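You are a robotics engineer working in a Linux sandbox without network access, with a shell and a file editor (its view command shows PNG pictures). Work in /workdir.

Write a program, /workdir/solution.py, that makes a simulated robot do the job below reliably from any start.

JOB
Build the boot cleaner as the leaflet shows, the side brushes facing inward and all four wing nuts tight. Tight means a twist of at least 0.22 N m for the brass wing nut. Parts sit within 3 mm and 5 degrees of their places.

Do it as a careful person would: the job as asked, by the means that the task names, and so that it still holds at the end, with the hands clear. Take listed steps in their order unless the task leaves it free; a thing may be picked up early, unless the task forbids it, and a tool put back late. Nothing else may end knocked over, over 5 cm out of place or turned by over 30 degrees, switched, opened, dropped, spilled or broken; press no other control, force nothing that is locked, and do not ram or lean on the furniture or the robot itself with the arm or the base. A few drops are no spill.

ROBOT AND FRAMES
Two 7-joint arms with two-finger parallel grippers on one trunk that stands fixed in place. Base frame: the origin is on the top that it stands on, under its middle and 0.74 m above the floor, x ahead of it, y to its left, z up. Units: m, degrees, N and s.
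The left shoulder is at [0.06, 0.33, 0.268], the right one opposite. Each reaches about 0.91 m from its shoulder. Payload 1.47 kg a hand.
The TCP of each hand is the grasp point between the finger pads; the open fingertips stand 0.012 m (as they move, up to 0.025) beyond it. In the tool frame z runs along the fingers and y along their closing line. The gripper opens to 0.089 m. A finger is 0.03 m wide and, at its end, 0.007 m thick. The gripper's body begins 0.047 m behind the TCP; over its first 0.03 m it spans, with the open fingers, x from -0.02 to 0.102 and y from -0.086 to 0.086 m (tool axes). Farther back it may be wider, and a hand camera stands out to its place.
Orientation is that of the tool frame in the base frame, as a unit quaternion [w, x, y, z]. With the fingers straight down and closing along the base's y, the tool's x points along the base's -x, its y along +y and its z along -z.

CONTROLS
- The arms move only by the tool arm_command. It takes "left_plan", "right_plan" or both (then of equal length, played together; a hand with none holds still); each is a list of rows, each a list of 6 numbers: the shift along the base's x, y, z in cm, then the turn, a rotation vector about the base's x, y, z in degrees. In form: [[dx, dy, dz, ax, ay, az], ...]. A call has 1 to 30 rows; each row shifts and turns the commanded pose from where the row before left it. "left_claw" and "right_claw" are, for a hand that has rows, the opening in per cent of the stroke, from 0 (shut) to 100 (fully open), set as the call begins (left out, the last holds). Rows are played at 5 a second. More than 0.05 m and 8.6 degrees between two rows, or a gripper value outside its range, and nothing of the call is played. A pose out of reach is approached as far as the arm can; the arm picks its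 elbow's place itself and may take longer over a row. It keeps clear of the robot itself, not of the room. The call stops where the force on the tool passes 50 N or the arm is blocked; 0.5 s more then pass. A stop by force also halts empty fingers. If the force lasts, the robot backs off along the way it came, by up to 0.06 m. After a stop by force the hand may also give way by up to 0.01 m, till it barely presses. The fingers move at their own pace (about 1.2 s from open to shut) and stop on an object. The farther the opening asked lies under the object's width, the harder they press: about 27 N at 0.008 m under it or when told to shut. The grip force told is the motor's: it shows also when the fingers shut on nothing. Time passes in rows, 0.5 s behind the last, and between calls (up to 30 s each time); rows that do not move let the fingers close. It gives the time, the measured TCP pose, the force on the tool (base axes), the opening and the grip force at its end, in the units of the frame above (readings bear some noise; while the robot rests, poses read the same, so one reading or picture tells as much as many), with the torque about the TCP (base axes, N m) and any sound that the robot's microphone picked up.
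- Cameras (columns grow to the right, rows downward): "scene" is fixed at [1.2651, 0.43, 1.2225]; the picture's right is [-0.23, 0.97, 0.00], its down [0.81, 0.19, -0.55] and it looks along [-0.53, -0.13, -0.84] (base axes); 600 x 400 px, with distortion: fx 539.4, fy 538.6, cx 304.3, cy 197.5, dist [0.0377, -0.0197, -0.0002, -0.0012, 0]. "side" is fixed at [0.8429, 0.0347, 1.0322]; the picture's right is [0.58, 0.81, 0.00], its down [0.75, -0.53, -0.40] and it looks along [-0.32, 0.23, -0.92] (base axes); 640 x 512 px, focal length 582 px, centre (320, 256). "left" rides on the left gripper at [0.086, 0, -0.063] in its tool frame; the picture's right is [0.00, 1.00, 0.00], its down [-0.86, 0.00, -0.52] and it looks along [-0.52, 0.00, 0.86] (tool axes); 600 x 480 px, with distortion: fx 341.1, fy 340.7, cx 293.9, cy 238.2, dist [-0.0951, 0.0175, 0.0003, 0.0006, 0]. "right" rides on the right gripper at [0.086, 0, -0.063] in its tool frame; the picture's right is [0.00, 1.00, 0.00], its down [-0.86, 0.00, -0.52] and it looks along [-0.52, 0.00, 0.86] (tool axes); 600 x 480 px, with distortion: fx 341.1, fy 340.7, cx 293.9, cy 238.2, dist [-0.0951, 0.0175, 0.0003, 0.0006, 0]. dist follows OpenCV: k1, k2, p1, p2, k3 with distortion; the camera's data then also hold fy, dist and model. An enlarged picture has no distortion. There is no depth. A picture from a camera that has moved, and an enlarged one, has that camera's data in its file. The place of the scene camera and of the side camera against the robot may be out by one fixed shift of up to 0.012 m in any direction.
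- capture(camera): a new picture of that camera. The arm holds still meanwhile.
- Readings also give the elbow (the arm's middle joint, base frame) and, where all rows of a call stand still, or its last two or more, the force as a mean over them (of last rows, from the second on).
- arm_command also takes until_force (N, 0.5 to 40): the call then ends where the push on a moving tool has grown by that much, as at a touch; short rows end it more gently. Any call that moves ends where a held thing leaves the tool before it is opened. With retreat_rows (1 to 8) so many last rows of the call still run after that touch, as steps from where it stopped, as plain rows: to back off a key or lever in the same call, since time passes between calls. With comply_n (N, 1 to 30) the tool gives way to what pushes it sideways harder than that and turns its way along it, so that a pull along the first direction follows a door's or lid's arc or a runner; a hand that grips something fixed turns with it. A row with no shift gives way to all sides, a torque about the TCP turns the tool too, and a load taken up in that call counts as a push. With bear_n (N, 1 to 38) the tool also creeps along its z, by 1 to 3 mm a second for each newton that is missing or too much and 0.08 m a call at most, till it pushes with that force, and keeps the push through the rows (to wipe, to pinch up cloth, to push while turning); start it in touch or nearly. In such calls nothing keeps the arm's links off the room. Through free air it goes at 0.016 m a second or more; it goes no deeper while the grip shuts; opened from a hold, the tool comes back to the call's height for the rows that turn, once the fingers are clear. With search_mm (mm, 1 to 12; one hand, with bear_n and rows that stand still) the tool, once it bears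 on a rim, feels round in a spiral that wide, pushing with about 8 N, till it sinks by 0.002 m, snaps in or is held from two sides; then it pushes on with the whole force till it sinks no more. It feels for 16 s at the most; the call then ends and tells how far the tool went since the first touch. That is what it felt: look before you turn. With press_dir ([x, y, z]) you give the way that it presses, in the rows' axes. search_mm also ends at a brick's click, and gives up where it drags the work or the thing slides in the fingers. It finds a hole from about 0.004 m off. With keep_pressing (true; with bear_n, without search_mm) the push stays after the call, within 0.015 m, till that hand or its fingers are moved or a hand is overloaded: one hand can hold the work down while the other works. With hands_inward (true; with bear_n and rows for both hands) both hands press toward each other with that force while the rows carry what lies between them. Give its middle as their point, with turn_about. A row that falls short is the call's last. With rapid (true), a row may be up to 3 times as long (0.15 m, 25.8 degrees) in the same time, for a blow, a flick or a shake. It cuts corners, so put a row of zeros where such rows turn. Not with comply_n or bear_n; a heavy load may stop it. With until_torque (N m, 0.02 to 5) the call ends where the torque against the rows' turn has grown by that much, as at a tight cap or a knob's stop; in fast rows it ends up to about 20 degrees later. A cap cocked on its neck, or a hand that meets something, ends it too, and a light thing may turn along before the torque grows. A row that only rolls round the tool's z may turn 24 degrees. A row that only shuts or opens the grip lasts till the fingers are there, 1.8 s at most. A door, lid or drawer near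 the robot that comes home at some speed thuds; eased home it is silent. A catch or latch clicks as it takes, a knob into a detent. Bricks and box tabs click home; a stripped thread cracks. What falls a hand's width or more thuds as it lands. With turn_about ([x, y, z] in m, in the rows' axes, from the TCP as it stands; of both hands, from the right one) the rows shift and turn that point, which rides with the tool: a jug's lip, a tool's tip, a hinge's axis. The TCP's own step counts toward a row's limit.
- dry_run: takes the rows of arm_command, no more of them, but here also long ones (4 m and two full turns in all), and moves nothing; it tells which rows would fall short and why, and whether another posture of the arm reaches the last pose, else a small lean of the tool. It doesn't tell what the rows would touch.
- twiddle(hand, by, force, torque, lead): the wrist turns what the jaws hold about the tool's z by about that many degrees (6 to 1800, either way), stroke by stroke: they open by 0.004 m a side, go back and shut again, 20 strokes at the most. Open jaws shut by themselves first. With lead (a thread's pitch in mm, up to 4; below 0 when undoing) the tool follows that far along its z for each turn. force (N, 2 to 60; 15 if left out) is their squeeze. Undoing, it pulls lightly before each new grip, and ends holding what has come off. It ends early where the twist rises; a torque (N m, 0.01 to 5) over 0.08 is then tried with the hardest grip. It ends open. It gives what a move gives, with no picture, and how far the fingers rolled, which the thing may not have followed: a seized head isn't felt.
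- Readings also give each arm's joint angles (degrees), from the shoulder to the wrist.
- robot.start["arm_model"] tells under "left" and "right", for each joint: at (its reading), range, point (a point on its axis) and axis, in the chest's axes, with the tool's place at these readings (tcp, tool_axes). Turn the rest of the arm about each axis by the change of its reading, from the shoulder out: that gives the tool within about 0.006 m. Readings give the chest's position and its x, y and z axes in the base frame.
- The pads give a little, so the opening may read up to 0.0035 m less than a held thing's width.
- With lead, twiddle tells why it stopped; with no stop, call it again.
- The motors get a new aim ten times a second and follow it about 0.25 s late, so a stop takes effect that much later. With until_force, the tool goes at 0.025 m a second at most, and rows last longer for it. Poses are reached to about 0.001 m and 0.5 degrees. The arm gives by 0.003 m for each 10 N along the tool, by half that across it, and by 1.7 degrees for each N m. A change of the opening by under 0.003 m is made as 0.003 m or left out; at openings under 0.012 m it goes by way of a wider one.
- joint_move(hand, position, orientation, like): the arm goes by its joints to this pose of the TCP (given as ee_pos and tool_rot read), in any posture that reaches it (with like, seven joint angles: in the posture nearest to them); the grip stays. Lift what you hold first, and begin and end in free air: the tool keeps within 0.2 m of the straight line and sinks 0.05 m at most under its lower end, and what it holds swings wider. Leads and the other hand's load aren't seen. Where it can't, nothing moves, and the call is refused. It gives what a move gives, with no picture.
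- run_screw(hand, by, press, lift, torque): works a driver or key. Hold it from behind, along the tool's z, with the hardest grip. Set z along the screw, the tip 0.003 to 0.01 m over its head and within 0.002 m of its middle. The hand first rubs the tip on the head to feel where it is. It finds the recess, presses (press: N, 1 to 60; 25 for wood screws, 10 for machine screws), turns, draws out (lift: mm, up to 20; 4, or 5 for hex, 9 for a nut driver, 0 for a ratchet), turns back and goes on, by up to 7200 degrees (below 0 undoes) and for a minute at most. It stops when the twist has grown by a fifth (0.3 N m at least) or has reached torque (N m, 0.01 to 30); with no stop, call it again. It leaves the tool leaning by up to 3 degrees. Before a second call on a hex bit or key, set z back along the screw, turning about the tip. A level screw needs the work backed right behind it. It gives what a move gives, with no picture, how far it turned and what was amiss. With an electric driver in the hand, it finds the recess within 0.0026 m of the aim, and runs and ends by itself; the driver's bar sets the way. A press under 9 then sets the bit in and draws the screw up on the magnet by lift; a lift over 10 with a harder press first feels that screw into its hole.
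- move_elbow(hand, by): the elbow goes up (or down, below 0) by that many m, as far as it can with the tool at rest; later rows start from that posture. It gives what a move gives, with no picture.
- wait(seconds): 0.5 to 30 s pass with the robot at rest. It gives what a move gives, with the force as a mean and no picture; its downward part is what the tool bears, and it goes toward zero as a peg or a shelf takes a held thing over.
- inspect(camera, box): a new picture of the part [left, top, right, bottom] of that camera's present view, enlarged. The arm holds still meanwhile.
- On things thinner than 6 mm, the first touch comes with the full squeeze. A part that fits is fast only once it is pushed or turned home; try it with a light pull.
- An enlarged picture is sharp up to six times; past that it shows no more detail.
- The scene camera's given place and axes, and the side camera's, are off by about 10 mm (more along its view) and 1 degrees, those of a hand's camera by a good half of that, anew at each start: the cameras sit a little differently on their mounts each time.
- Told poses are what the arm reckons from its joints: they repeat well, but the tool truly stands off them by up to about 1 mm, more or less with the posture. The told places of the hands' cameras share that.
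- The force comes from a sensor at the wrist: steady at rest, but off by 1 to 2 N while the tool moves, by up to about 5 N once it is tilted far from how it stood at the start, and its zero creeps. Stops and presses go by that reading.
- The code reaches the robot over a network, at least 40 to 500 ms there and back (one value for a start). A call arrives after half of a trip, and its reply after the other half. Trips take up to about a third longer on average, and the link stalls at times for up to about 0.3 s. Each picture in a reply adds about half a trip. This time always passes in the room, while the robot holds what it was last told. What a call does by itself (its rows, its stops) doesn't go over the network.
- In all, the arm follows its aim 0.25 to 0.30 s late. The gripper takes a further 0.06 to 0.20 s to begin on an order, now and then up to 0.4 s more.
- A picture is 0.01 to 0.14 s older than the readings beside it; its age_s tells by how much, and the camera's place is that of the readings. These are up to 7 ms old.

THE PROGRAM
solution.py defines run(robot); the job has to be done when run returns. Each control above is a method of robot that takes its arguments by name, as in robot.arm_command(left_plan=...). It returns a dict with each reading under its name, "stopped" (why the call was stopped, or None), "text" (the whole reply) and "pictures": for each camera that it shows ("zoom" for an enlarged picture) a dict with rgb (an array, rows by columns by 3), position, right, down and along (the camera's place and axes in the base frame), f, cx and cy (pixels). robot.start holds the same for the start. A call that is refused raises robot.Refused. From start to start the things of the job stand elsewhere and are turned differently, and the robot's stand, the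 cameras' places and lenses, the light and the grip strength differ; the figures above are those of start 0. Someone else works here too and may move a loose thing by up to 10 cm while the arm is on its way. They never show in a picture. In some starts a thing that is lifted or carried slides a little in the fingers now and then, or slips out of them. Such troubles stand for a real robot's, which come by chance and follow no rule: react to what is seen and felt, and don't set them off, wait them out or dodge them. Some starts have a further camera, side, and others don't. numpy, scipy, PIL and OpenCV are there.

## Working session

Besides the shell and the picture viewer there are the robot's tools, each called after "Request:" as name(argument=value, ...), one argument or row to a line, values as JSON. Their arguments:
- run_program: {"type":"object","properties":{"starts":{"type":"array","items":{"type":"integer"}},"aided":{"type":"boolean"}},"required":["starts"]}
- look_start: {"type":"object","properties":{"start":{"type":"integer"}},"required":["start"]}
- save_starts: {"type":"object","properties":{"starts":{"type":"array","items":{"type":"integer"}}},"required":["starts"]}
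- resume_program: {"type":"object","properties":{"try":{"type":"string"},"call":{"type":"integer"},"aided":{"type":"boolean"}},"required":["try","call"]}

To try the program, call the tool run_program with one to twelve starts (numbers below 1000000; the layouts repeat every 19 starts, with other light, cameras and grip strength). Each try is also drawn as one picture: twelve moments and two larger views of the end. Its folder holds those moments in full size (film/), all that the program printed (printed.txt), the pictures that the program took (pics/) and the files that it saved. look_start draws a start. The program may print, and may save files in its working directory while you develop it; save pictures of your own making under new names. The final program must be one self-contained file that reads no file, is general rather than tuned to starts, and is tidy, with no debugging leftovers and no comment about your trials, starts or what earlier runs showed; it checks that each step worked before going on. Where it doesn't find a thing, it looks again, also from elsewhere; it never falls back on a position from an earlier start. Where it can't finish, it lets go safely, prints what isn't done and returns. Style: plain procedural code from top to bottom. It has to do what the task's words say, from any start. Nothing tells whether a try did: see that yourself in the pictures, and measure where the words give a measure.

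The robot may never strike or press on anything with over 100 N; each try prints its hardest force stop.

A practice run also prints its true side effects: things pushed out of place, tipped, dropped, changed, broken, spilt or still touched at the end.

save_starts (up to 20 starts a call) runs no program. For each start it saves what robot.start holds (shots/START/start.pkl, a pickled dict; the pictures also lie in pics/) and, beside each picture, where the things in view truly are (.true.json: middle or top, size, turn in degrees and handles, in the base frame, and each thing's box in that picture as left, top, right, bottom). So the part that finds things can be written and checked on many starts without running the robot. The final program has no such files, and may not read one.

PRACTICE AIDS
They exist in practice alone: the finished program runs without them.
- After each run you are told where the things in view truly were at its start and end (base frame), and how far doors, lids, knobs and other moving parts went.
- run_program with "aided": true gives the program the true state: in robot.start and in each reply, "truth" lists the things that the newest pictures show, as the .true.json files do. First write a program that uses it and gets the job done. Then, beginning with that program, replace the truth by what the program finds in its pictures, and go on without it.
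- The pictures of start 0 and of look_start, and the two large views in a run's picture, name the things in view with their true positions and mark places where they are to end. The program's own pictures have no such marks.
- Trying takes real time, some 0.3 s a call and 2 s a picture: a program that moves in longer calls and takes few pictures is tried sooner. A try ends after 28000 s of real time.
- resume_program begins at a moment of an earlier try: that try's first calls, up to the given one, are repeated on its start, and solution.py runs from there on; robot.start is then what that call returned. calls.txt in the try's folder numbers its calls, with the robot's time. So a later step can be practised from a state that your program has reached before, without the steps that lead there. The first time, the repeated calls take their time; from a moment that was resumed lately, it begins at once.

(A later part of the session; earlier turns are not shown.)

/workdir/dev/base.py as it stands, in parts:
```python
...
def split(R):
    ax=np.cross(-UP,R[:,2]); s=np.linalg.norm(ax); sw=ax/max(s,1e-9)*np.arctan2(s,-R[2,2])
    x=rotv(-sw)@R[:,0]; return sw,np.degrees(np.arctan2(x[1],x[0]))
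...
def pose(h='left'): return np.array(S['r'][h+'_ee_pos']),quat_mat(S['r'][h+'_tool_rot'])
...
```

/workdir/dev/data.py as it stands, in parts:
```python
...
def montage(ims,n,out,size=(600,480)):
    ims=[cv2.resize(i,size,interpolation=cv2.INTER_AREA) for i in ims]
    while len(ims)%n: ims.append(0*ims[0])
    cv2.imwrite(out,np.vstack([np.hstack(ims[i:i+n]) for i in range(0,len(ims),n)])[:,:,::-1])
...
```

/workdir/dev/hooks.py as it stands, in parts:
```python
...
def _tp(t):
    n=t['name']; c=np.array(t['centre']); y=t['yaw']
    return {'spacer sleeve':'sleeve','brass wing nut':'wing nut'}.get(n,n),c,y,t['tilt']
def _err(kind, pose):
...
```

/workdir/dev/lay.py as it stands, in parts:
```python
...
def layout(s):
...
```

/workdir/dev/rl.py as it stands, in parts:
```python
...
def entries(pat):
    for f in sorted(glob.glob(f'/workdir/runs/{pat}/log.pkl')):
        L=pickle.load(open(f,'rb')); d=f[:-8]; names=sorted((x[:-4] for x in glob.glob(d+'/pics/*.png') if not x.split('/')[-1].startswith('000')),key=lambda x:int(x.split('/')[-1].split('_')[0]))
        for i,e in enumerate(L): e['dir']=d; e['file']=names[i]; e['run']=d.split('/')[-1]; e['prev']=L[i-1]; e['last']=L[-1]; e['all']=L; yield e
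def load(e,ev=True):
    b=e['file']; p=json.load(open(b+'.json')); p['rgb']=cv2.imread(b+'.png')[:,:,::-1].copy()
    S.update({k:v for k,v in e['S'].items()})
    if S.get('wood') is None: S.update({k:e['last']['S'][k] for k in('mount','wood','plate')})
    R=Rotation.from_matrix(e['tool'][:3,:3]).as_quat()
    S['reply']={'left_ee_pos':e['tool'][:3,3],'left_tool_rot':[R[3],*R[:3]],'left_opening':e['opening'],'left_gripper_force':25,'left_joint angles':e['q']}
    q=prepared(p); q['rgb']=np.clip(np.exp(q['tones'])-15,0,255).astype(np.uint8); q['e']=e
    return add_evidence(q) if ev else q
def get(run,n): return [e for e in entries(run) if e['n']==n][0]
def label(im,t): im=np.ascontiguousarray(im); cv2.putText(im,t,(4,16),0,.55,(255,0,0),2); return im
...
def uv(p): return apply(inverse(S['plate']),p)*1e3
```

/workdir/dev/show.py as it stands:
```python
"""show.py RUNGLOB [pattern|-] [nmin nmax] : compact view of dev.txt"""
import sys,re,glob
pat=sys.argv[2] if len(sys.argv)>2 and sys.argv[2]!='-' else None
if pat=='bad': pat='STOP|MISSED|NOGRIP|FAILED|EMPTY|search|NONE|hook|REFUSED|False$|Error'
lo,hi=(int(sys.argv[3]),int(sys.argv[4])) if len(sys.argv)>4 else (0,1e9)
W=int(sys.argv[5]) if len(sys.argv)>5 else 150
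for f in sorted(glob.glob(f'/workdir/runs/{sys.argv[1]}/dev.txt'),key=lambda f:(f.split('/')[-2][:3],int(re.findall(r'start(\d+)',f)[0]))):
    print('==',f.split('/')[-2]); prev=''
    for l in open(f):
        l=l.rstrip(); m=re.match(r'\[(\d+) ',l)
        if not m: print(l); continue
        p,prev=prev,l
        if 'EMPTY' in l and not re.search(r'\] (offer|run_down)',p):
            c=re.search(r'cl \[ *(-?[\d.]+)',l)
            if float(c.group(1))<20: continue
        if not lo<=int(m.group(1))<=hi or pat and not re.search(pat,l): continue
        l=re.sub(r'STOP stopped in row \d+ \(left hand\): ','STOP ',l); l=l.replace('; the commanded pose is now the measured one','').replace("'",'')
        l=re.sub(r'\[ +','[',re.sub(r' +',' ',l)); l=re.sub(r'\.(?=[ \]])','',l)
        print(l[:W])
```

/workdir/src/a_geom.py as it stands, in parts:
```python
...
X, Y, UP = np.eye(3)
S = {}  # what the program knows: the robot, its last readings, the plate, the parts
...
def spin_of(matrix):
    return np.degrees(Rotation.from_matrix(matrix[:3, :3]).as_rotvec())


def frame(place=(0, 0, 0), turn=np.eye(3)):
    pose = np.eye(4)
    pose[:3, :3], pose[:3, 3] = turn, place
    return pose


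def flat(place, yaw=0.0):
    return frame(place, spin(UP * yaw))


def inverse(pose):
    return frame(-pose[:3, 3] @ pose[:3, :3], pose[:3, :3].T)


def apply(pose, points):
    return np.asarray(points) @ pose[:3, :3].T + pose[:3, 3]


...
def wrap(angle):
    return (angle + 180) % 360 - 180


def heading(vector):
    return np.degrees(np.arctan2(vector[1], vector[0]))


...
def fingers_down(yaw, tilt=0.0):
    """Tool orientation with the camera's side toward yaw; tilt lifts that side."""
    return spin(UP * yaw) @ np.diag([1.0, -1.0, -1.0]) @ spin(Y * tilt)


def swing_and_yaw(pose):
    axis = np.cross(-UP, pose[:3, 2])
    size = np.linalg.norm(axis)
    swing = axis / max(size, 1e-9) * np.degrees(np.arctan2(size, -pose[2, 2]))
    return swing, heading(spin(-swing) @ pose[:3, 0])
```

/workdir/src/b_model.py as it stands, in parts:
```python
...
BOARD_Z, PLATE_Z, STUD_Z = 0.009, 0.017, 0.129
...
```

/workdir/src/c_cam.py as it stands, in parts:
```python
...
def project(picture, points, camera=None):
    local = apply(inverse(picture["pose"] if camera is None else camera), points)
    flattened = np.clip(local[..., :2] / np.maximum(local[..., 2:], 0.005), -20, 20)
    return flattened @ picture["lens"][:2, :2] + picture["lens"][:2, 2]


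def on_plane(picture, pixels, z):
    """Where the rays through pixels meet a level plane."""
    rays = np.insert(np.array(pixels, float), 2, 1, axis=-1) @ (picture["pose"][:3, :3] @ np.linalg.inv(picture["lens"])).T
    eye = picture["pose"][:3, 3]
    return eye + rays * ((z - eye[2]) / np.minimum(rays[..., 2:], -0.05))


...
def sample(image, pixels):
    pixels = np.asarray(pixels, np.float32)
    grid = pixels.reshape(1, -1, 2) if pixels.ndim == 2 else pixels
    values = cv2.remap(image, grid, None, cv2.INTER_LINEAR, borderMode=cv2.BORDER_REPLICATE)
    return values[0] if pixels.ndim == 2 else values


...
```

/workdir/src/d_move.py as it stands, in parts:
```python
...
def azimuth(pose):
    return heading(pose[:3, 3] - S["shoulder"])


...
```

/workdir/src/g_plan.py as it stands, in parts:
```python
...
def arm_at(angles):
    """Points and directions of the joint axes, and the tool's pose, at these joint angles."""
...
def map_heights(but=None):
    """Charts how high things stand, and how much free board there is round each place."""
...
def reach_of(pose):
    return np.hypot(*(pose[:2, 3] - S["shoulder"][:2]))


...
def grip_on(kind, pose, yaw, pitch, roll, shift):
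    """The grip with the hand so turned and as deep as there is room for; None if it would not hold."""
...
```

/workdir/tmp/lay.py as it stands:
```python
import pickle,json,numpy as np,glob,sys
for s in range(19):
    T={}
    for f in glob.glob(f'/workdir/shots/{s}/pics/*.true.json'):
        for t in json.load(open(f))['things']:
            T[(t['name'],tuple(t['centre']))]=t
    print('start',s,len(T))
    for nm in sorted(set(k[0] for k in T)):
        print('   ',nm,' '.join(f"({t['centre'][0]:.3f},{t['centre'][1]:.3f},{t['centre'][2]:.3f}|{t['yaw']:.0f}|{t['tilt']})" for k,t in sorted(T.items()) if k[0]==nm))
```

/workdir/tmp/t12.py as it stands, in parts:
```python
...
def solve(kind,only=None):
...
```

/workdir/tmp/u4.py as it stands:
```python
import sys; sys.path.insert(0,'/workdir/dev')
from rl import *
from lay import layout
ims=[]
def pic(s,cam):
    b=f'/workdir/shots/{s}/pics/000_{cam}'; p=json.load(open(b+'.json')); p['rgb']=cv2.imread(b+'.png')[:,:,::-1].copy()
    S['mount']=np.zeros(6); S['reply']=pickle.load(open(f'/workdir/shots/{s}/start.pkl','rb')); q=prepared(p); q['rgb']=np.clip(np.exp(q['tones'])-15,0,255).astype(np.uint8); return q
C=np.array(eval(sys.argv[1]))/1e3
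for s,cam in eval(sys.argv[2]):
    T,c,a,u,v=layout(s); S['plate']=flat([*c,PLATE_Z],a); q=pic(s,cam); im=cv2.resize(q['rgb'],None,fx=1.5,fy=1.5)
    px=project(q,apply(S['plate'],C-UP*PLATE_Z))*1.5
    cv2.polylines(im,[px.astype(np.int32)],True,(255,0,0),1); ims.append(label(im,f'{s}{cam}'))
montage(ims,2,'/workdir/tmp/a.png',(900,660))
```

View /workdir/tmp/a.png

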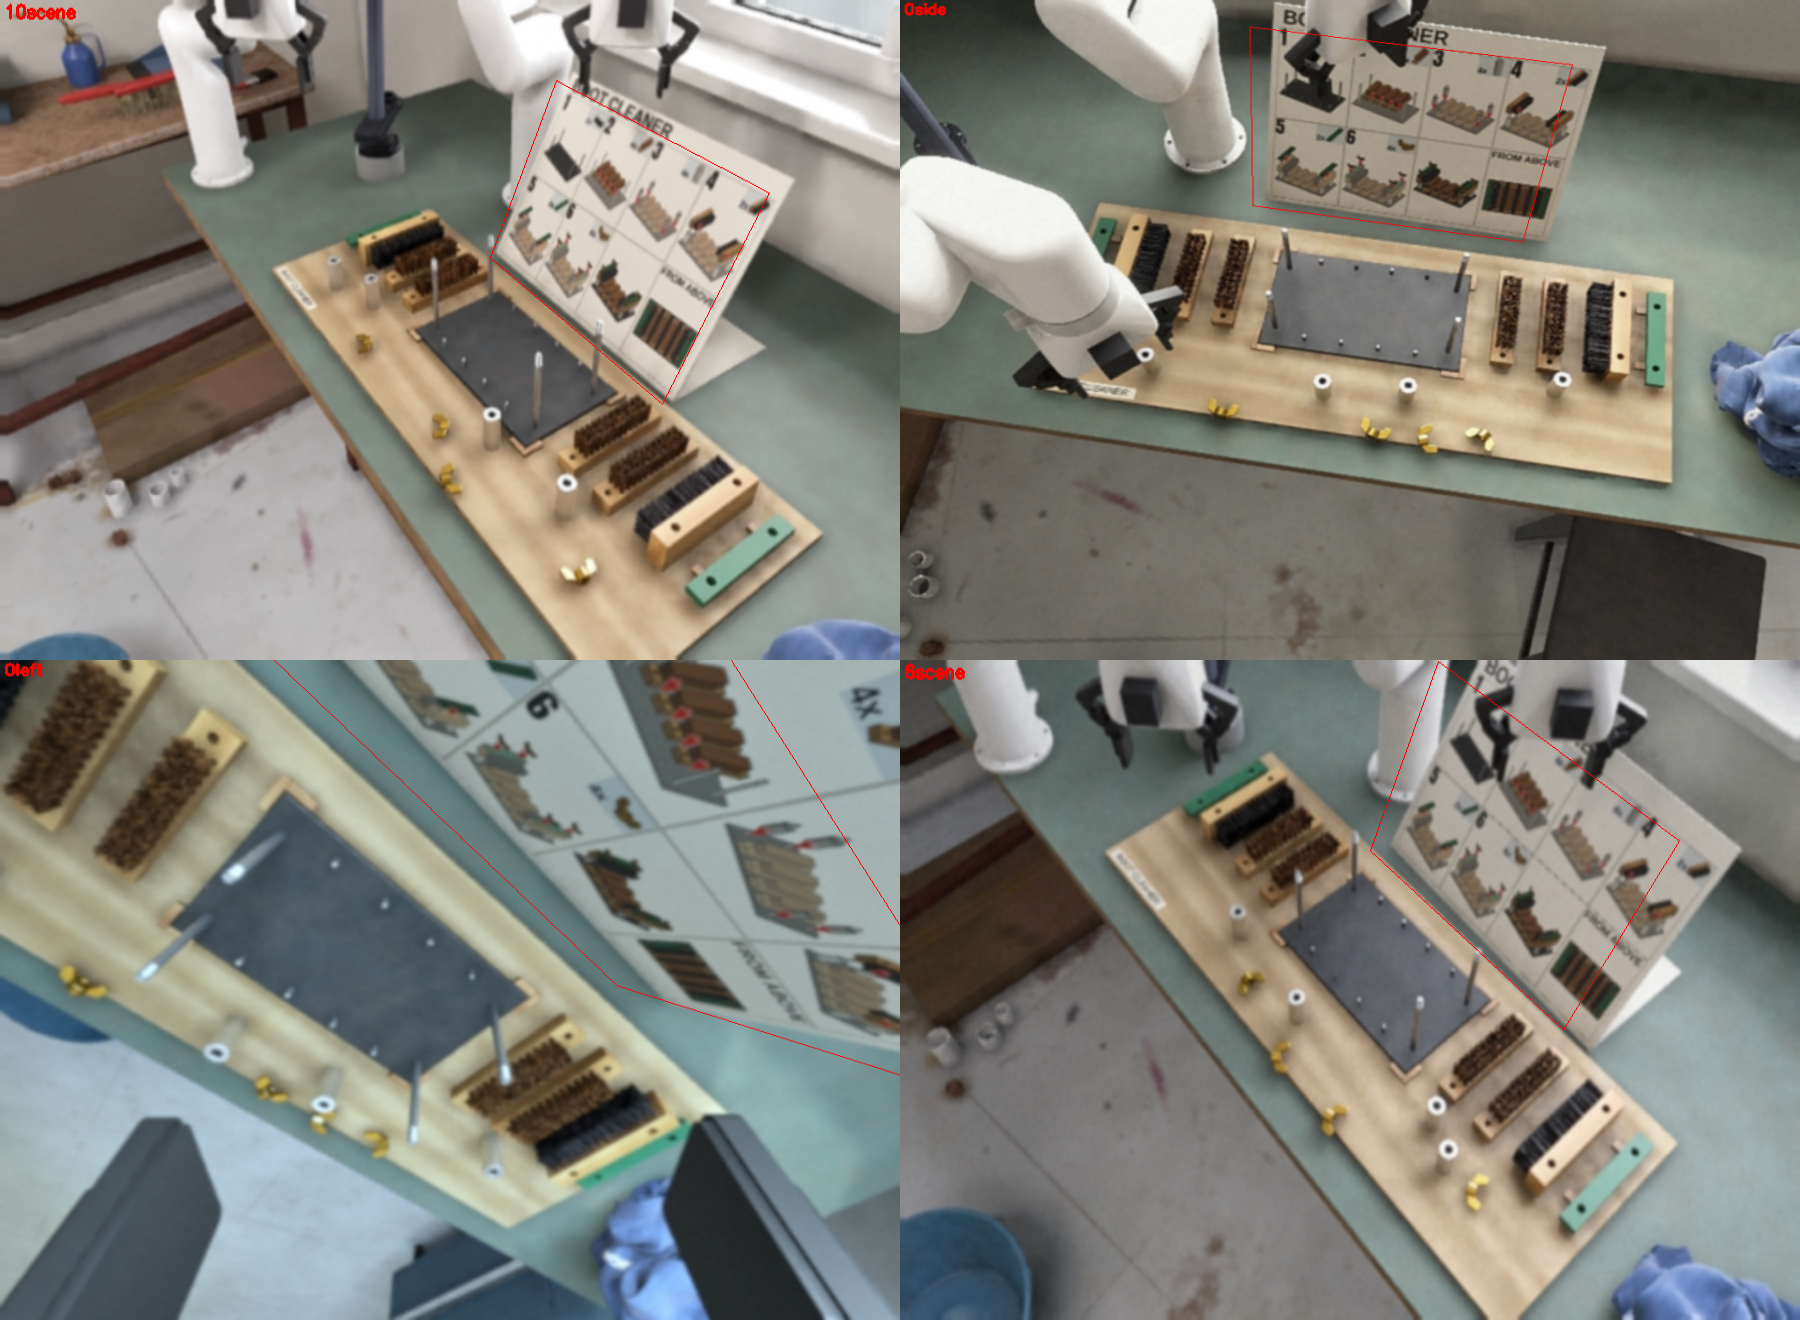

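```bash
cd /workdir && cat > tmp/u5.py <<'EOF'
import sys; sys.argv=['','[(0,0,0)]','[]']
src=open('/workdir/tmp/u4.py').read().split('C=np.array')[0]; exec(src)
for s,cam,k,P in ((10,'scene',(1/1.5,1/1.65),dict(TR=(795,179),BR=(672,402),BL=(492,255),TL=(572,73))),(0,'side',(640/900,512/660),dict(TR=(705,46),BR=(645,241),BL=(365,200),TL=(373,2))),(6,'scene',(1/1.5,1/1.65),dict(TR=(841,188),BR=(695,387),BL=(492,185)))):
    T,c,a,u,v=layout(s); S['plate']=flat([*c,PLATE_Z],a); q=pic(s,cam)
    for side in 'RL':
        b=uv(on_plane(q,np.array(P['B'+side])*k,0.0)); o=f'{s} {side} bottom {b}'
        if 'T'+side in P:
            L=np.array([uv(on_plane(q,np.array(P['T'+side])*k,z)) for z in np.arange(0.1,0.4,0.002)]); o+=f' top {L[np.abs(L[:,0]-b[0]).argmin()]+[0,0,17]}'
        print(o,'shoulder',uv(S['shoulder']).round())
EOF
python tmp/u5.py
```

```text
10 R bottom [204.9 153.6 -17. ] top [205.6 299.1 268. ] shoulder [-344.  321.  251.]
10 L bottom [-205.8  146.6  -17. ] top [-203.9  294.3  264. ] shoulder [-344.  321.  251.]
0 R bottom [231.  146.2 -17. ] top [230.9 272.1 286. ] shoulder [-294.  270.  251.]
0 L bottom [-184.9  154.4  -17. ] top [-184.7  319.9  250. ] shoulder [-294.  270.  251.]
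6 R bottom [244.3 154.7 -17. ] top [244.4 340.1 228. ] shoulder [-245.  270.  251.]
6 L bottom [-186.5  173.7  -17. ] shoulder [-245.  270.  251.]
```

```bash
cd /workdir && cat > tmp/u6.py <<'EOF'
import sys; sys.path.insert(0,'/workdir/dev')
from rl import *
ims=[]; C=np.array(eval(sys.argv[1]))/1e3
for r in ('017_start10','017_start0','017_start6'):
    E=[e for e in entries(r) if e['cam']=='left']
    for e in (E[0],E[2],E[4]):
        p=load(e,False); im=p['rgb'].copy()
        pts=np.vstack([np.linspace(C[i],C[(i+1)%4],60) for i in range(4)])-UP*PLATE_Z
        for x in project(p,apply(S['plate'],pts)): cv2.circle(im,tuple(int(v) for v in x),1,(255,0,0),-1)
        ims.append(label(im,f"{r[4:]}:{e['n']}"))
montage(ims,3,'/workdir/tmp/a.png',(540,432))
EOF
python tmp/u6.py "[(-205,150,0),(205,150,0),(205,295,265),(-205,295,265)]"
```

```text
(no output)
```

View /workdir/tmp/a.png

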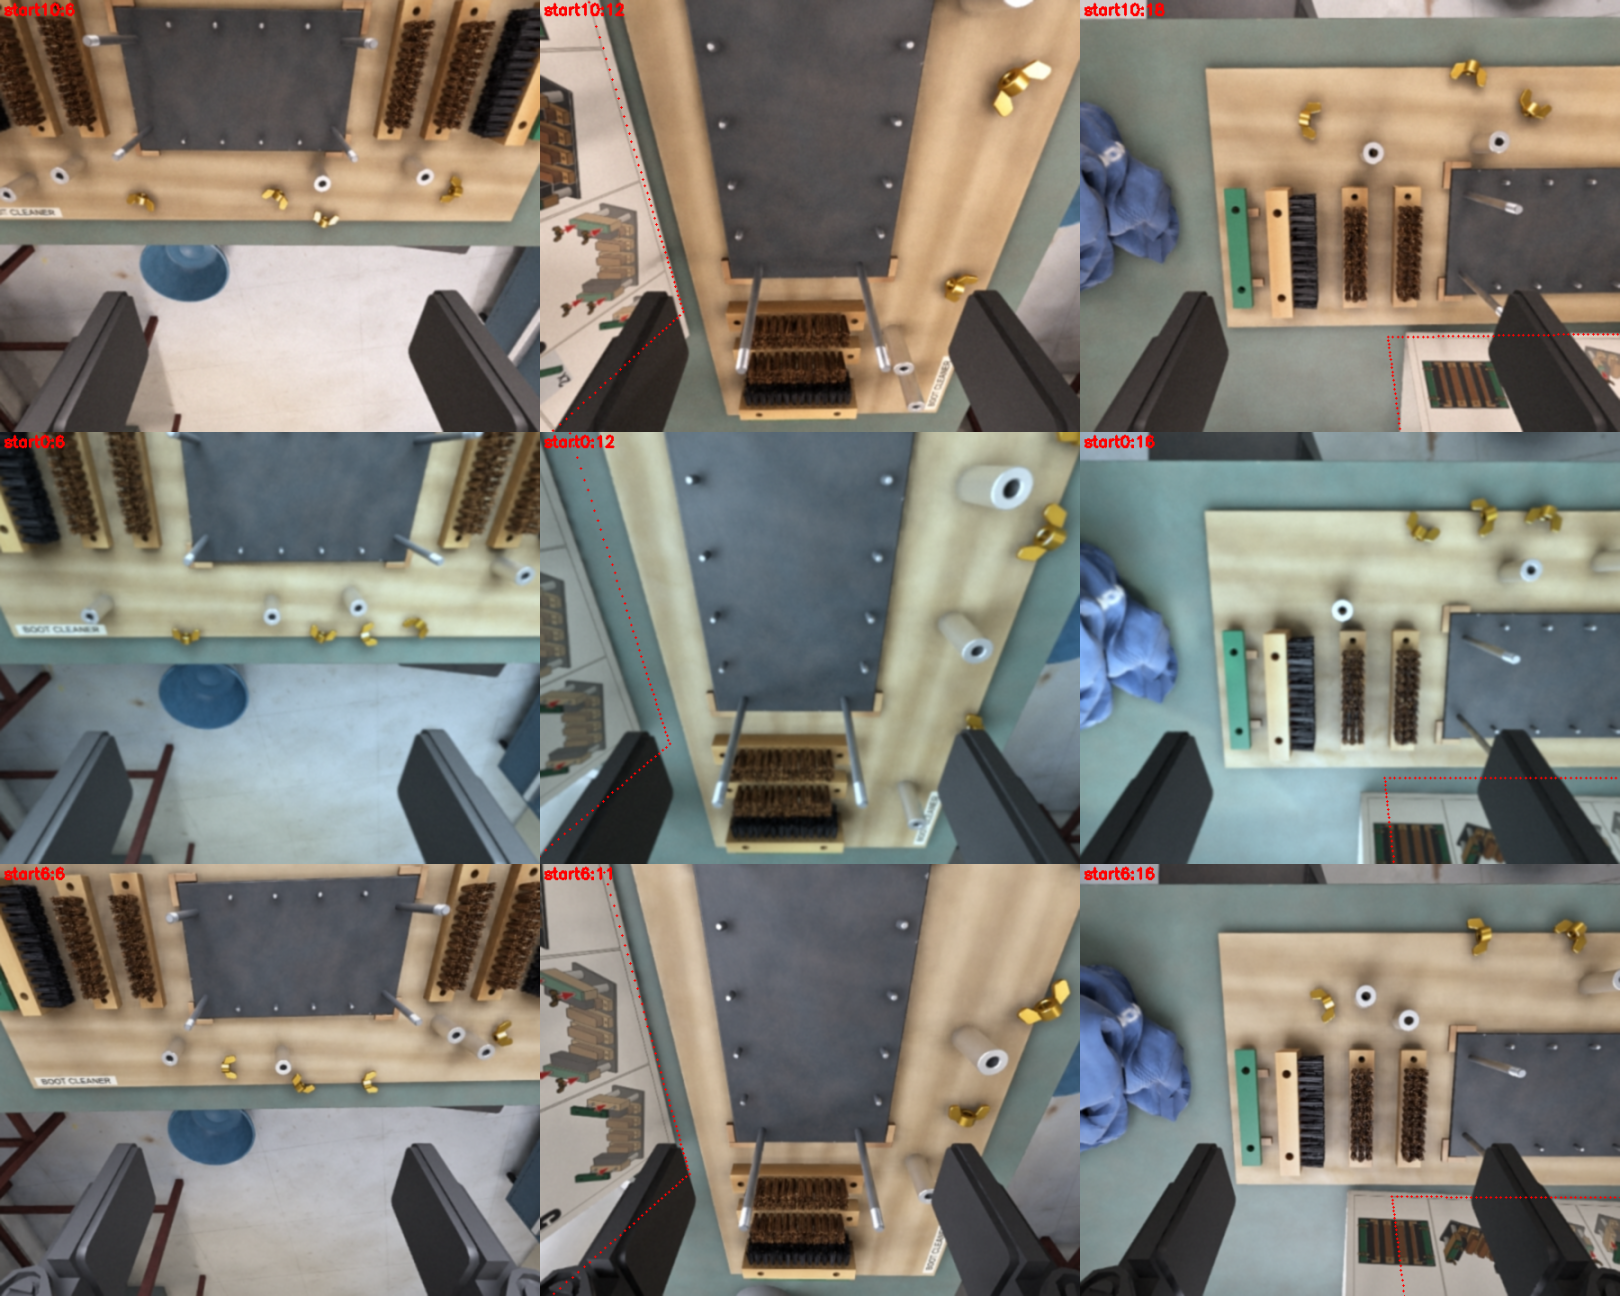

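```bash
cd /workdir && python dev/show.py 017_start1 - 480 800 170 | grep -v "stroke\|\] touch\|\] torque\|sink" | head -60; python dev/show.py '017_*' 'check_seat.*wing nut' 0 5000 200 | grep -v == | sed 's/.*check_seat//; s/wing nut//; s/yaw.*cl/cl/' | awk 'NR%2==0' | head -50
```

```text
== 017_start1
[480 687] check_seat full top rail (118, 0, 90, 90) err [-1.3 0.4 -1.2] yaw 0.0 lean 0/0 cl [20.3 37.9] d 0.23
[483 689] carry_out top rail True cpu6
[489 697] located wing nut [61.1 -181.6 1 ] err [-1.1 -1.2 0.3] yaw 2.0 lean 90/90 sc [172.8 180.5] cl [86.4 40.6 84.3 46.8]
[494 707] take ok wing nut [61 -182 1] lean 90 -> pitch 0 roll 0 yaw 16 w 40.3 proper True at [-17.5 0 16.3] F 27.2
[494 707] offer FAILED
[501 720] put_down wing nut [-200 -120 5] lean 22 tilt 68
[506 725] check_seat full wing nut (-118, 50, 99, 0) err [-58.5 181.8 106 ] yaw 4.0 lean 0/0 cl [-24.5 51.3] d 0.24
[509 729] located wing nut [-206.1 -119.4 3.3] err [-0.9 -0.3 -0.3] yaw 0.3 lean 0/0 sc [142.2 147.8] cl [64.2 22.6 80.6 47.2]
[514 737] take ok wing nut [-206 -119 3] lean 0 -> pitch -0 roll -0 yaw 69 w 40.0 proper True at [-0.5 0 32.2] F 27.5
[518 743] still_held True [-0.5 0 32.2] err [-0.6 -1.1 0.5] yaw 0.1 lean 0/0 o 0.04 sc [211 211]
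[522 747] offer (-118, -50, 99, 0) drop 0
[545 832] run_down z 1.0 M -0.01
[549 836] check_seat full wing nut (-118, -50, 99, 0) err [-0.7 0.1 -0 ] yaw -32.0 lean 0/0 cl [57.9 49.7] d 0.89
[555 844] located wing nut [11.9 -203.8 -8.8] err [-1.1 -0.8 -1.5] yaw -0.1 lean 92/90 sc [169.9 198.2] cl [90.3 45.3 92.5 61.5]
[558 847] located wing nut [11.9 -204 -8.1] err [-1 -0.8 -0.8] yaw -0.5 lean 91/90 sc [165.1 201.6] cl [88.7 44.8 91.5 60.7 90.4 61.6]
[566 862] take ok wing nut [12 -204 -8] lean 91 -> pitch 0 roll 0 yaw -27 w 16.3 proper False at [-11.9 10.6 19.1] F 28.0
[566 862] offer FAILED
[574 876] put_down wing nut [-201 -120 -0] lean 91 tilt 0
[583 886] located wing nut [-200.7 -124 1 ] err [-0.9 0.3 0.3] yaw 0.7 lean 90/90 sc [180.5 182.1] cl [84.4 56.4 59.4 52.1]
[588 894] take ok wing nut [-201 -124 1] lean 90 -> pitch 0 roll 0 yaw -20 w 40.3 proper True at [-18.4 0 15.8] F 27.7
[588 894] offer FAILED
[596 909] put_down wing nut [-199 -120 5] lean 22 tilt 68
[603 918] located wing nut [-204.3 -119.1 3.3] err [-0.9 0.2 -0.3] yaw -0.5 lean 0/0 sc [145.2 151.9] cl [69.6 21.4 81.7 48.2]
[608 926] take ok wing nut [-204 -119 3] lean 0 -> pitch -0 roll -0 yaw 75 w 40.0 proper True at [0.2 0 32.8] F 27.3
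[613 933] still_held True [0.2 0 32.8] err [-0.6 -1.2 0.5] yaw -0.4 lean 0/1 o 0.04 sc [202.7 202.7]
[626 947] still_held True [0.2 0 32.8] err [-0.8 0.3 -0.3] yaw 0.2 lean 0/5 o 0.04 sc [180.2 201.5]
[633 954] offer (118, -50, 99, 0) drop 0
[656 1037] run_down z -2.2 M -0.11
[660 1040] check_seat full wing nut (118, -50, 99, 0) err [0.1 -1 -0 ] yaw -50.0 lean 0/0 cl [32.5 49.9] d 0.71
[666 1048] located wing nut [-41.8 -203.1 -8.3] err [-0.6 -0.2 -0 ] yaw 1.1 lean 89/90 sc [150 184] cl [84.1 43.8 87.2 54.6]
[672 1056] STOP the held thing left the tool [glide, take, fill_seats] [-43.1 -207.2 49.3] F [0.0, -0.1, -0.3] M 0.0
[674 1059] take MISSED wing nut [-42 -203 -8] lean 89 -> pitch -15 roll -0 yaw -48 w 11.1 proper False at [2.9 -10.6 28.2] F 0.2
[683 1068] located wing nut [-147.9 -162 1 ] err [-1.6 -0.2 0.3] yaw 0.1 lean 90/90 sc [174.2 182.6] cl [82.9 45.1 82.1 46.5]
[688 1076] take ok wing nut [-148 -162 1] lean 90 -> pitch -0 roll -0 yaw 36 w 40.3 proper True at [-17.9 0 16.8] F 27.8
[688 1076] offer FAILED
[689 1078] STOP the held thing left the tool [glide, travel, put_down] [-141.6 -164.9 96.3] F [0.0, -0.4, -0.7] M 0.01
[689 1078] put_down None tilt 0
[697 1087] located wing nut [-53.8 -203.9 -7.9] err [-0.5 -0.3 0.4] yaw 0.5 lean 90/90 sc [144.8 184.7] cl [84.6 47.3 84 53.1]
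[701 1092] located wing nut [-53.9 -204.2 -8 ] err [-0.4 -0.6 0.3] yaw 0.2 lean 91/90 sc [156.1 192.7] cl [84.7 46.5 82.7 52 90.5 61.6]
[706 1101] STOP the held thing left the tool [grip, take, fill_seats] [-52.3 -207.4 27.4] F [-0.6, -0.6, 0.3] M 0.03
[708 1103] take MISSED wing nut [-54 -204 -8] lean 91 -> pitch 0 roll 0 yaw -60 w 21.1 proper False at [0 -10.6 26.9] F 0.2
[717 1113] located wing nut [-118.1 -178.9 0.2] err [-0.6 -0.1 0.5] yaw -0.6 lean 123/123 sc [184.9 184.4] cl [82.1 37.9 89.5 61.2]
[722 1122] take ok wing nut [-118 -179 0] lean 123 -> pitch -0 roll -0 yaw 22 w 40.3 proper True at [-15.5 -0 12.4] F 27.6
[722 1122] offer FAILED
[729 1134] put_down wing nut [-201 -122 4] lean 88 tilt 35
[736 1140] located wing nut [-200.4 -123.1 1 ] err [-1.2 0.1 0.3] yaw 1.2 lean 90/90 sc [176.2 184.2] cl [82.2 45.5 81.4 48.9]
[741 1148] STOP the held thing left the tool [glide, take, fill_seats] [-194.5 -125.6 51.9] F [-0.1, -0.6, -0.7] M 0.01
[743 1150] take MISSED wing nut [-200 -123 1] lean 90 -> pitch 0 roll 0 yaw 44 w 40.3 proper True at [-17.7 -0 17.1] F 0.0
[750 1156] located wing nut [-207.7 -119.2 3.3] err [-1.1 -0.3 -0.3] yaw 0.3 lean 0/0 sc [140.7 147 ] cl [66.8 21.9 76.1 47.3]
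[755 1164] take ok wing nut [-208 -119 3] lean 0 -> pitch -0 roll 0 yaw 45 w 40.0 proper True at [0.3 -0 32.1] F 27.6
[760 1172] still_held True [0.3 -0 32.1] err [0.4 -1.1 0.1] yaw -0.3 lean 0/0 o 0.04 sc [196.7 194.6]
[764 1176] offer (118, 50, 99, 0) drop 0
[787 1262] run_down z -1.1 M -0.12
[791 1265] check_seat full wing nut (118, 50, 99, 0) err [0.3 -0.3 -0 ] yaw -57.0 lean 0/0 cl [19.8 44.8] d 0.57
[794 1268] check_seat full wing nut (-118, -50, 99, 0) err [-0.7 -0.9 -0 ] yaw -32.0 lean 0/0 cl [38.1 35.7] d 0.39
[794 1268] check_seat full wing nut (118, -50, 99, 0) err [0.1 -1 -0 ] yaw -50.0 lean 0/0 cl [48 40.1] d 0.51
[794 1268] carry_out wing nut True cpu28
 full  (-118, -50, 99, 0) err [-0.7 0.1 -0 ] cl [57.9 49.7] d 0.89
 full  (118, 50, 99, 0) err [0.3 -0.3 -0 ] cl [19.8 44.8] d 0.57
 full  (118, -50, 99, 0) err [0.1 -1 -0 ] cl [48 40.1] d 0.51
 full  (-118, 50, 99, 0) err [0.6 0.4 1.4] cl [42.1 43.1] d 0.66
 full  (118, -50, 99, 0) err [0.9 0.3 1.4] cl [37.3 37.7] d 0.70
 full  (-118, -50, 99, 0) err [0.5 0.9 1.4] cl [39.6 32.4] d 0.39
 full  (-118, -50, 99, 0) err [0.2 0.5 0.9] cl [63.9 49.7] d 0.88
 full  (118, -50, 99, 0) err [0.9 -0.4 0.9] cl [53.7 50.2] d 0.80
 full  (-118, -50, 99, 0) err [0.2 0.5 0.9] cl [37.9 32.3] d 0.38
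 full  (-118, -50, 99, 0) err [0.5 -0.4 0.8] cl [57 44.5] d 0.68
 full  (118, -50, 99, 0) err [0.3 -0.5 0.8] cl [50.3 50.1] d 0.73
 full  (-118, -50, 99, 0) err [0.5 -0.4 0.8] cl [33.7 32.7] d 0.32
 full  (118, -50, 99, 0) err [-0.1 0.3 1 ] cl [36.9 52.3] d 0.69
 full  (-118, -50, 99, 0) err [0.2 0.3 1 ] cl [65.3 48.3] d 0.79
 full  (118, -50, 99, 0) err [-0.1 0.3 1 ] cl [48.7 40.8] d 0.40
 full  (-118, -50, 99, 0) err [1 0.3 -1.1] cl [30.2 48.2] d 0.73
 full  (118, -50, 99, 0) err [0.8 0.3 -1.1] cl [41.7 51.3] d 0.78
 full  (-118, -50, 99, 0) err [0 0.3 -1.1] cl [17.3 35.5] d 0.25
 full  (-118, -50, 99, 0) err [-0.2 -0.2 1.1] cl [51.1 46.4] d 0.75
 full  (118, -50, 99, 0) err [0.6 -0.3 1.1] cl [42.8 53.2] d 0.86
 full  (-118, -50, 99, 0) err [-0.2 -0.2 1.1] cl [27 34.4] d 0.38
 full  (-118, -50, 99, 0) err [-0.6 0.2 0.5] cl [48.2 52.9] d 0.84
 full  (118, -50, 99, 0) err [0.3 0.1 0.5] cl [38.2 53.8] d 0.89
 full  (-118, -50, 99, 0) err [0.4 0.2 0.5] cl [37.4 37.2] d 0.46
 full  (118, -50, 99, 0) err [0.5 -1 0.5] cl [38.8 54.8] d 0.86
 full  (-118, -50, 99, 0) err [-0.6 -0.6 0.5] cl [49.5 49.5] d 0.79
 full  (118, -50, 99, 0) err [0.5 -0 0.5] cl [46.2 41 ] d 0.40
```

```bash
cd /workdir && cat > tmp/u7.py <<'EOF'
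import sys; sys.path.insert(0,'/workdir/dev')
from rl import *
e=get('017_start10',365); load(e,False)
def ik(pose,q3):
    wrist, moving = wrap(swing_and_yaw(pose)[1] - azimuth(pose)), [0, 1, 3, 4, 5, 6]
    angles = np.array([-azimuth(pose), 10, q3, 95, 0, 75, wrist])
    for _ in range(30):
        points, axes, now = arm_at(angles)
        error = np.r_[pose[:3, 3] - now[:3, 3], 0.3 * np.radians(spin_of(pose @ inverse(now)))]
        if np.linalg.norm(error) < 0.001: return angles,points,axes
        slopes = np.c_[np.cross(axes, now[:3, 3] - points), 0.3 * axes][moving]
        step = np.degrees(np.linalg.solve(slopes @ slopes.T + 1e-4 * np.eye(6), slopes @ error))
        angles[moving] += step * min(1, 25 / np.abs(step).max())
def gap(P,A,ul=-225,v0=143):
    pan=apply(S['plate'],np.array([[u,v0+145*t,265*t-17] for u in np.arange(ul,ul+410,10) for t in np.linspace(0,1,30)])/1e3)
    d=A[2]*np.sign(A[2]@(P[3]-P[1])); tube=P[1]+d*np.linspace(0,.29,30)[:,None]; fore=np.linspace(P[3],P[5],30)
    D=np.linalg.norm(tube[:,None]-pan,axis=2); i,j=np.unravel_index(D.argmin(),D.shape)
    return f"tube {D.min()*1e3:.0f} at {i*10} elbow/fore {np.linalg.norm(fore[:,None]-pan,axis=2).min()*1e3:.0f}"
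T=e['tool'].copy(); T[:3,3]=apply(S['plate'],[.3846,.0337,.0473]); a,P,A=ik(T,5); print('blocked',a,gap(P,A))
part=[p for p in S['loose'] if p['kind']=='top rail'][0]; map_heights()
yaw=heading(S['plate'][:3,0])-90
for pitch,roll,shift in ((0,0,0),(15,0,-.024),(15,14,0),(15,14,-.024),(30,14,0),(15,23,0),(30,23,0),(45,23,0),(30,8,0)):
    h=grip_on('top rail',part['pose'],yaw,pitch,roll,shift)
    if h is None: print('nogrip',pitch,roll); continue
    if reach_of(h['tool']@frame(-UP*.2))>reach_of(h['tool']): h=grip_on('top rail',part['pose'],yaw,pitch,-roll,shift)
    for q3 in (12,0,-30,-50):
        r=ik(h['tool'],q3)
        if r: print(pitch,roll,shift,f"c{h['cost']:.0f}",r[0].round(),gap(*r[1:]))
EOF
python tmp/u7.py
```

```text
blocked [-27.8  66.6   5.   46.4   6.5  49.7 -77.2] tube 52 at 110 elbow/fore 91
15 14 0 c12 [-29.  73.  12.  40.  -2.  50. -73.] tube 40 at 120 elbow/fore 71
15 14 0 c12 [-25.  72.   0.  39.  12.  51. -78.] tube 42 at 120 elbow/fore 81
15 14 0 c12 [-15.  76. -30.  37.  45.  56. -86.] tube 45 at 120 elbow/fore 95
15 14 0 c12 [-11.  80. -50.  35.  66.  62. -90.] tube 46 at 110 elbow/fore 98
15 14 -0.024 c12 [-32.  69.  12.  47.  -1.  47. -75.] tube 48 at 110 elbow/fore 76
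15 14 -0.024 c12 [-26.  68.   0.  47.  13.  48. -81.] tube 49 at 110 elbow/fore 87
15 14 -0.024 c12 [-14.  72. -30.  45.  46.  54. -91.] tube 52 at 110 elbow/fore 107
15 14 -0.024 c12 [ -9.  77. -50.  43.  67.  61. -95.] tube 52 at 110 elbow/fore 111
30 14 0 c12 [-34.  69.  12.  50.  22.  44. -93.] tube 49 at 110 elbow/fore 70
30 14 0 c12 [-28.  68.   0.  49.  35.  46. -98.] tube 49 at 110 elbow/fore 80
30 14 0 c12 [ -16.   72.  -30.   47.   66.   56. -106.] tube 49 at 110 elbow/fore 99
30 14 0 c12 [ -10.   77.  -50.   46.   85.   64. -107.] tube 50 at 110 elbow/fore 105
nogrip 15 23
nogrip 30 23
nogrip 45 23
```

```bash
cd /workdir && cat > tmp/u8.py <<'EOF'
import sys; sys.path.insert(0,'/workdir/dev')
from rl import *
ims=[]
for s in range(12):
    E=[e for e in entries(f'017_start{s}') if e['cam']=='left']; p=load(E[4],False)
    U,V=np.meshgrid(np.arange(150,300,.5),np.arange(200,120,-.5)); pts=np.dstack([U,V,0*U-17])/1e3
    im=sample(p['rgb'],project(p,apply(S['plate'],pts))).copy()
    for u in (200,250): im[:,(u-150)*2]=(255,0,0)
    im[100]=(255,0,0); ims.append(label(im,f"{s} {uv(S['shoulder'])[:2].round()}"))
montage(ims,4,'/workdir/tmp/a.png',(300,160))
EOF
python tmp/u8.py; python dev/show.py '017_start[123]' 'sink.*left' 0 5000 | head -3; grep -h "still_held" runs/017_start2/dev.txt | wc -l
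```

```text
== 017_start1
[76 116] sink 4 left 3.4 at [25.3 -1.3 29.8]
[104 154] sink 4 left 3.9 at [-25.3 -0.4 35.3]
19
```

View /workdir/tmp/a.png

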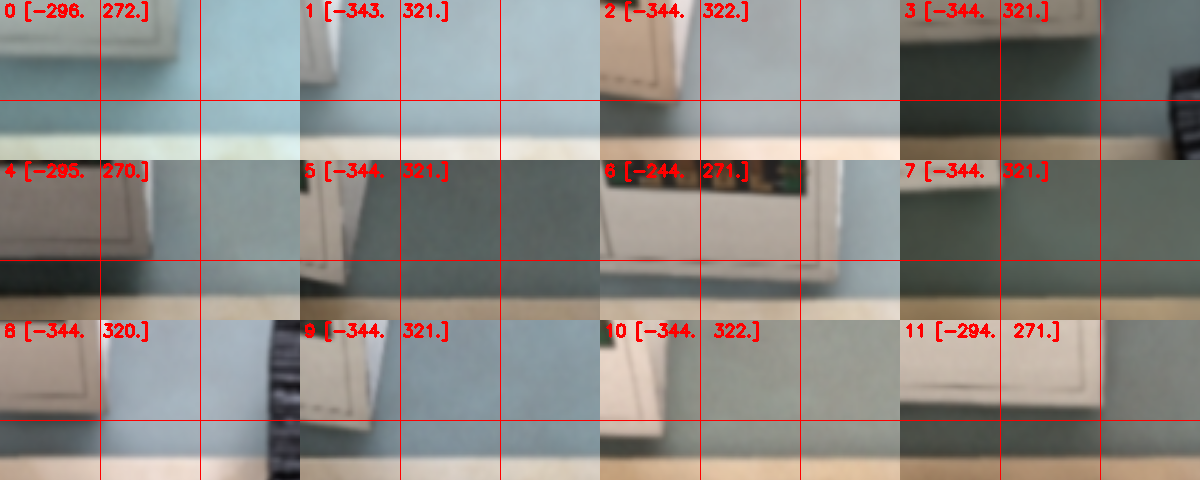

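```bash
cd /workdir && cat > tmp/u9.py <<'EOF'
src=open('/workdir/tmp/u7.py').read().split("def gap")[0]; exec(src)
LE=[(166,160,-3),(188,148,-5),(249,182,2),(172,138,-10),(200,187,5),(203,153,-1),(184,145,-5),(182,142,0)]
def gaps(P,A):
    o=[]; d=A[2]*np.sign(A[2]@(P[3]-P[1])); tube=P[1]+d*np.linspace(0,.29,30)[:,None]
    for u,v,y in LE:
        pan=apply(S['plate']@flat([u/1e3,v/1e3,-.017],y),np.array([[x,145*t,265*t] for x in np.arange(-410,0,10) for t in np.linspace(0,1,30)])/1e3)
        o.append(np.linalg.norm(tube[:,None]-pan,axis=2).min()*1e3)
    return np.round(o).astype(int)
part=[p for p in S['loose'] if p['kind']=='top rail'][0]; map_heights()
yaw=heading(S['plate'][:3,0])-90
for pitch,roll,shift in ((30,14,0),(15,17,-.024),(30,17,-.024),(0,17,-.066),(15,14,-.066),(15,17,-.066),(30,14,-.066),(30,17,-.066),(45,14,-.066),(30,8,-.066),(30,0,-.066),(45,0,-.066)):
    h=grip_on('top rail',part['pose'],yaw,pitch,roll,shift)
    if h is None: print('nogrip',pitch,roll,shift); continue
    for q3 in (0,-30):
        r=ik(h['tool'],q3)
        if r: print(pitch,roll,shift,f"c{h['cost']:.0f}",r[0].round()[:4],gaps(*r[1:]))
for t in (30,40,50):
    T=frame(apply(S['plate'],[.392,.016,.015]),fingers_down(azimuth(part['pose']),t)); r=ik(T,0); print('drag',t,r[0].round()[:4],gaps(*r[1:]))
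T=frame(apply(S['plate'],[.324,.016,.03]),fingers_down(yaw,15)); r=ik(T,0); print('side',r[0].round()[:4],gaps(*r[1:]))
T=frame(apply(S['plate'],[.324,.016,.03]),fingers_down(yaw,0)); r=ik(T,0); print('side',r[0].round()[:4],gaps(*r[1:]))
EOF
python tmp/u9.py; python - <<'EOF'
import pickle
EOF
```

```text
30 14 0 c12 [-28.  68.   0.  49.] [54 68 79 84 50 59 65 48]
30 14 0 c12 [-16.  72. -30.  47.] [65 81 94 99 55 69 77 47]
nogrip 15 17 -0.024
nogrip 30 17 -0.024
nogrip 0 17 -0.066
15 14 -0.066 c12 [-29.  63.   0.  56.] [60 75 91 89 60 69 72 58]
15 14 -0.066 c12 [-15.  67. -30.  54.] [ 69  88 104 104  63  77  83  56]
15 17 -0.066 c13 [-29.  60.   0.  63.] [64 80 98 93 66 75 77 63]
15 17 -0.066 c13 [-13.  64. -30.  60.] [ 74  93 112 109  69  83  89  62]
30 14 -0.066 c12 [-33.  63.   0.  59.] [58 72 88 85 61 68 69 59]
30 14 -0.066 c12 [-19.  67. -30.  56.] [66 83 97 99 59 72 79 54]
30 17 -0.066 c13 [-33.  60.   0.  65.] [62 78 96 89 66 74 74 64]
30 17 -0.066 c13 [-17.  64. -30.  62.] [ 70  88 106 104  66  79  84  60]
45 14 -0.066 c12 [-38.  67.   0.  55.] [49 61 75 73 54 59 58 54]
45 14 -0.066 c12 [-25.  70. -30.  53.] [56 70 81 87 49 59 66 44]
30 8 -0.066 c10 [-35.  71.   0.  43.] [45 57 66 72 45 50 54 45]
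30 8 -0.066 c10 [-24.  74. -30.  42.] [53 67 75 86 43 54 63 38]
nogrip 45 0 -0.066
drag 30 [-22.  64.   0.  63.] [65 81 97 97 61 73 78 57]
drag 40 [-22.  62.   0.  73.] [ 67  84 102  99  65  77  81  61]
drag 50 [-23.  63.   0.  78.] [65 82 98 97 62 74 78 58]
side [-24.  66.   0.  47.] [61 77 91 93 57 68 73 53]Traceback (most recent call last):
  File "/workdir/tmp/u9.py", line 20, in <module>
    T=frame(apply(S['plate'],[.324,.016,.03]),fingers_down(yaw,0)); r=ik(T,0); print('side',r[0].round()[:4],gaps(*r[1:]))
                                                                                            ~^^^
TypeError: 'NoneType' object is not subscriptable
```

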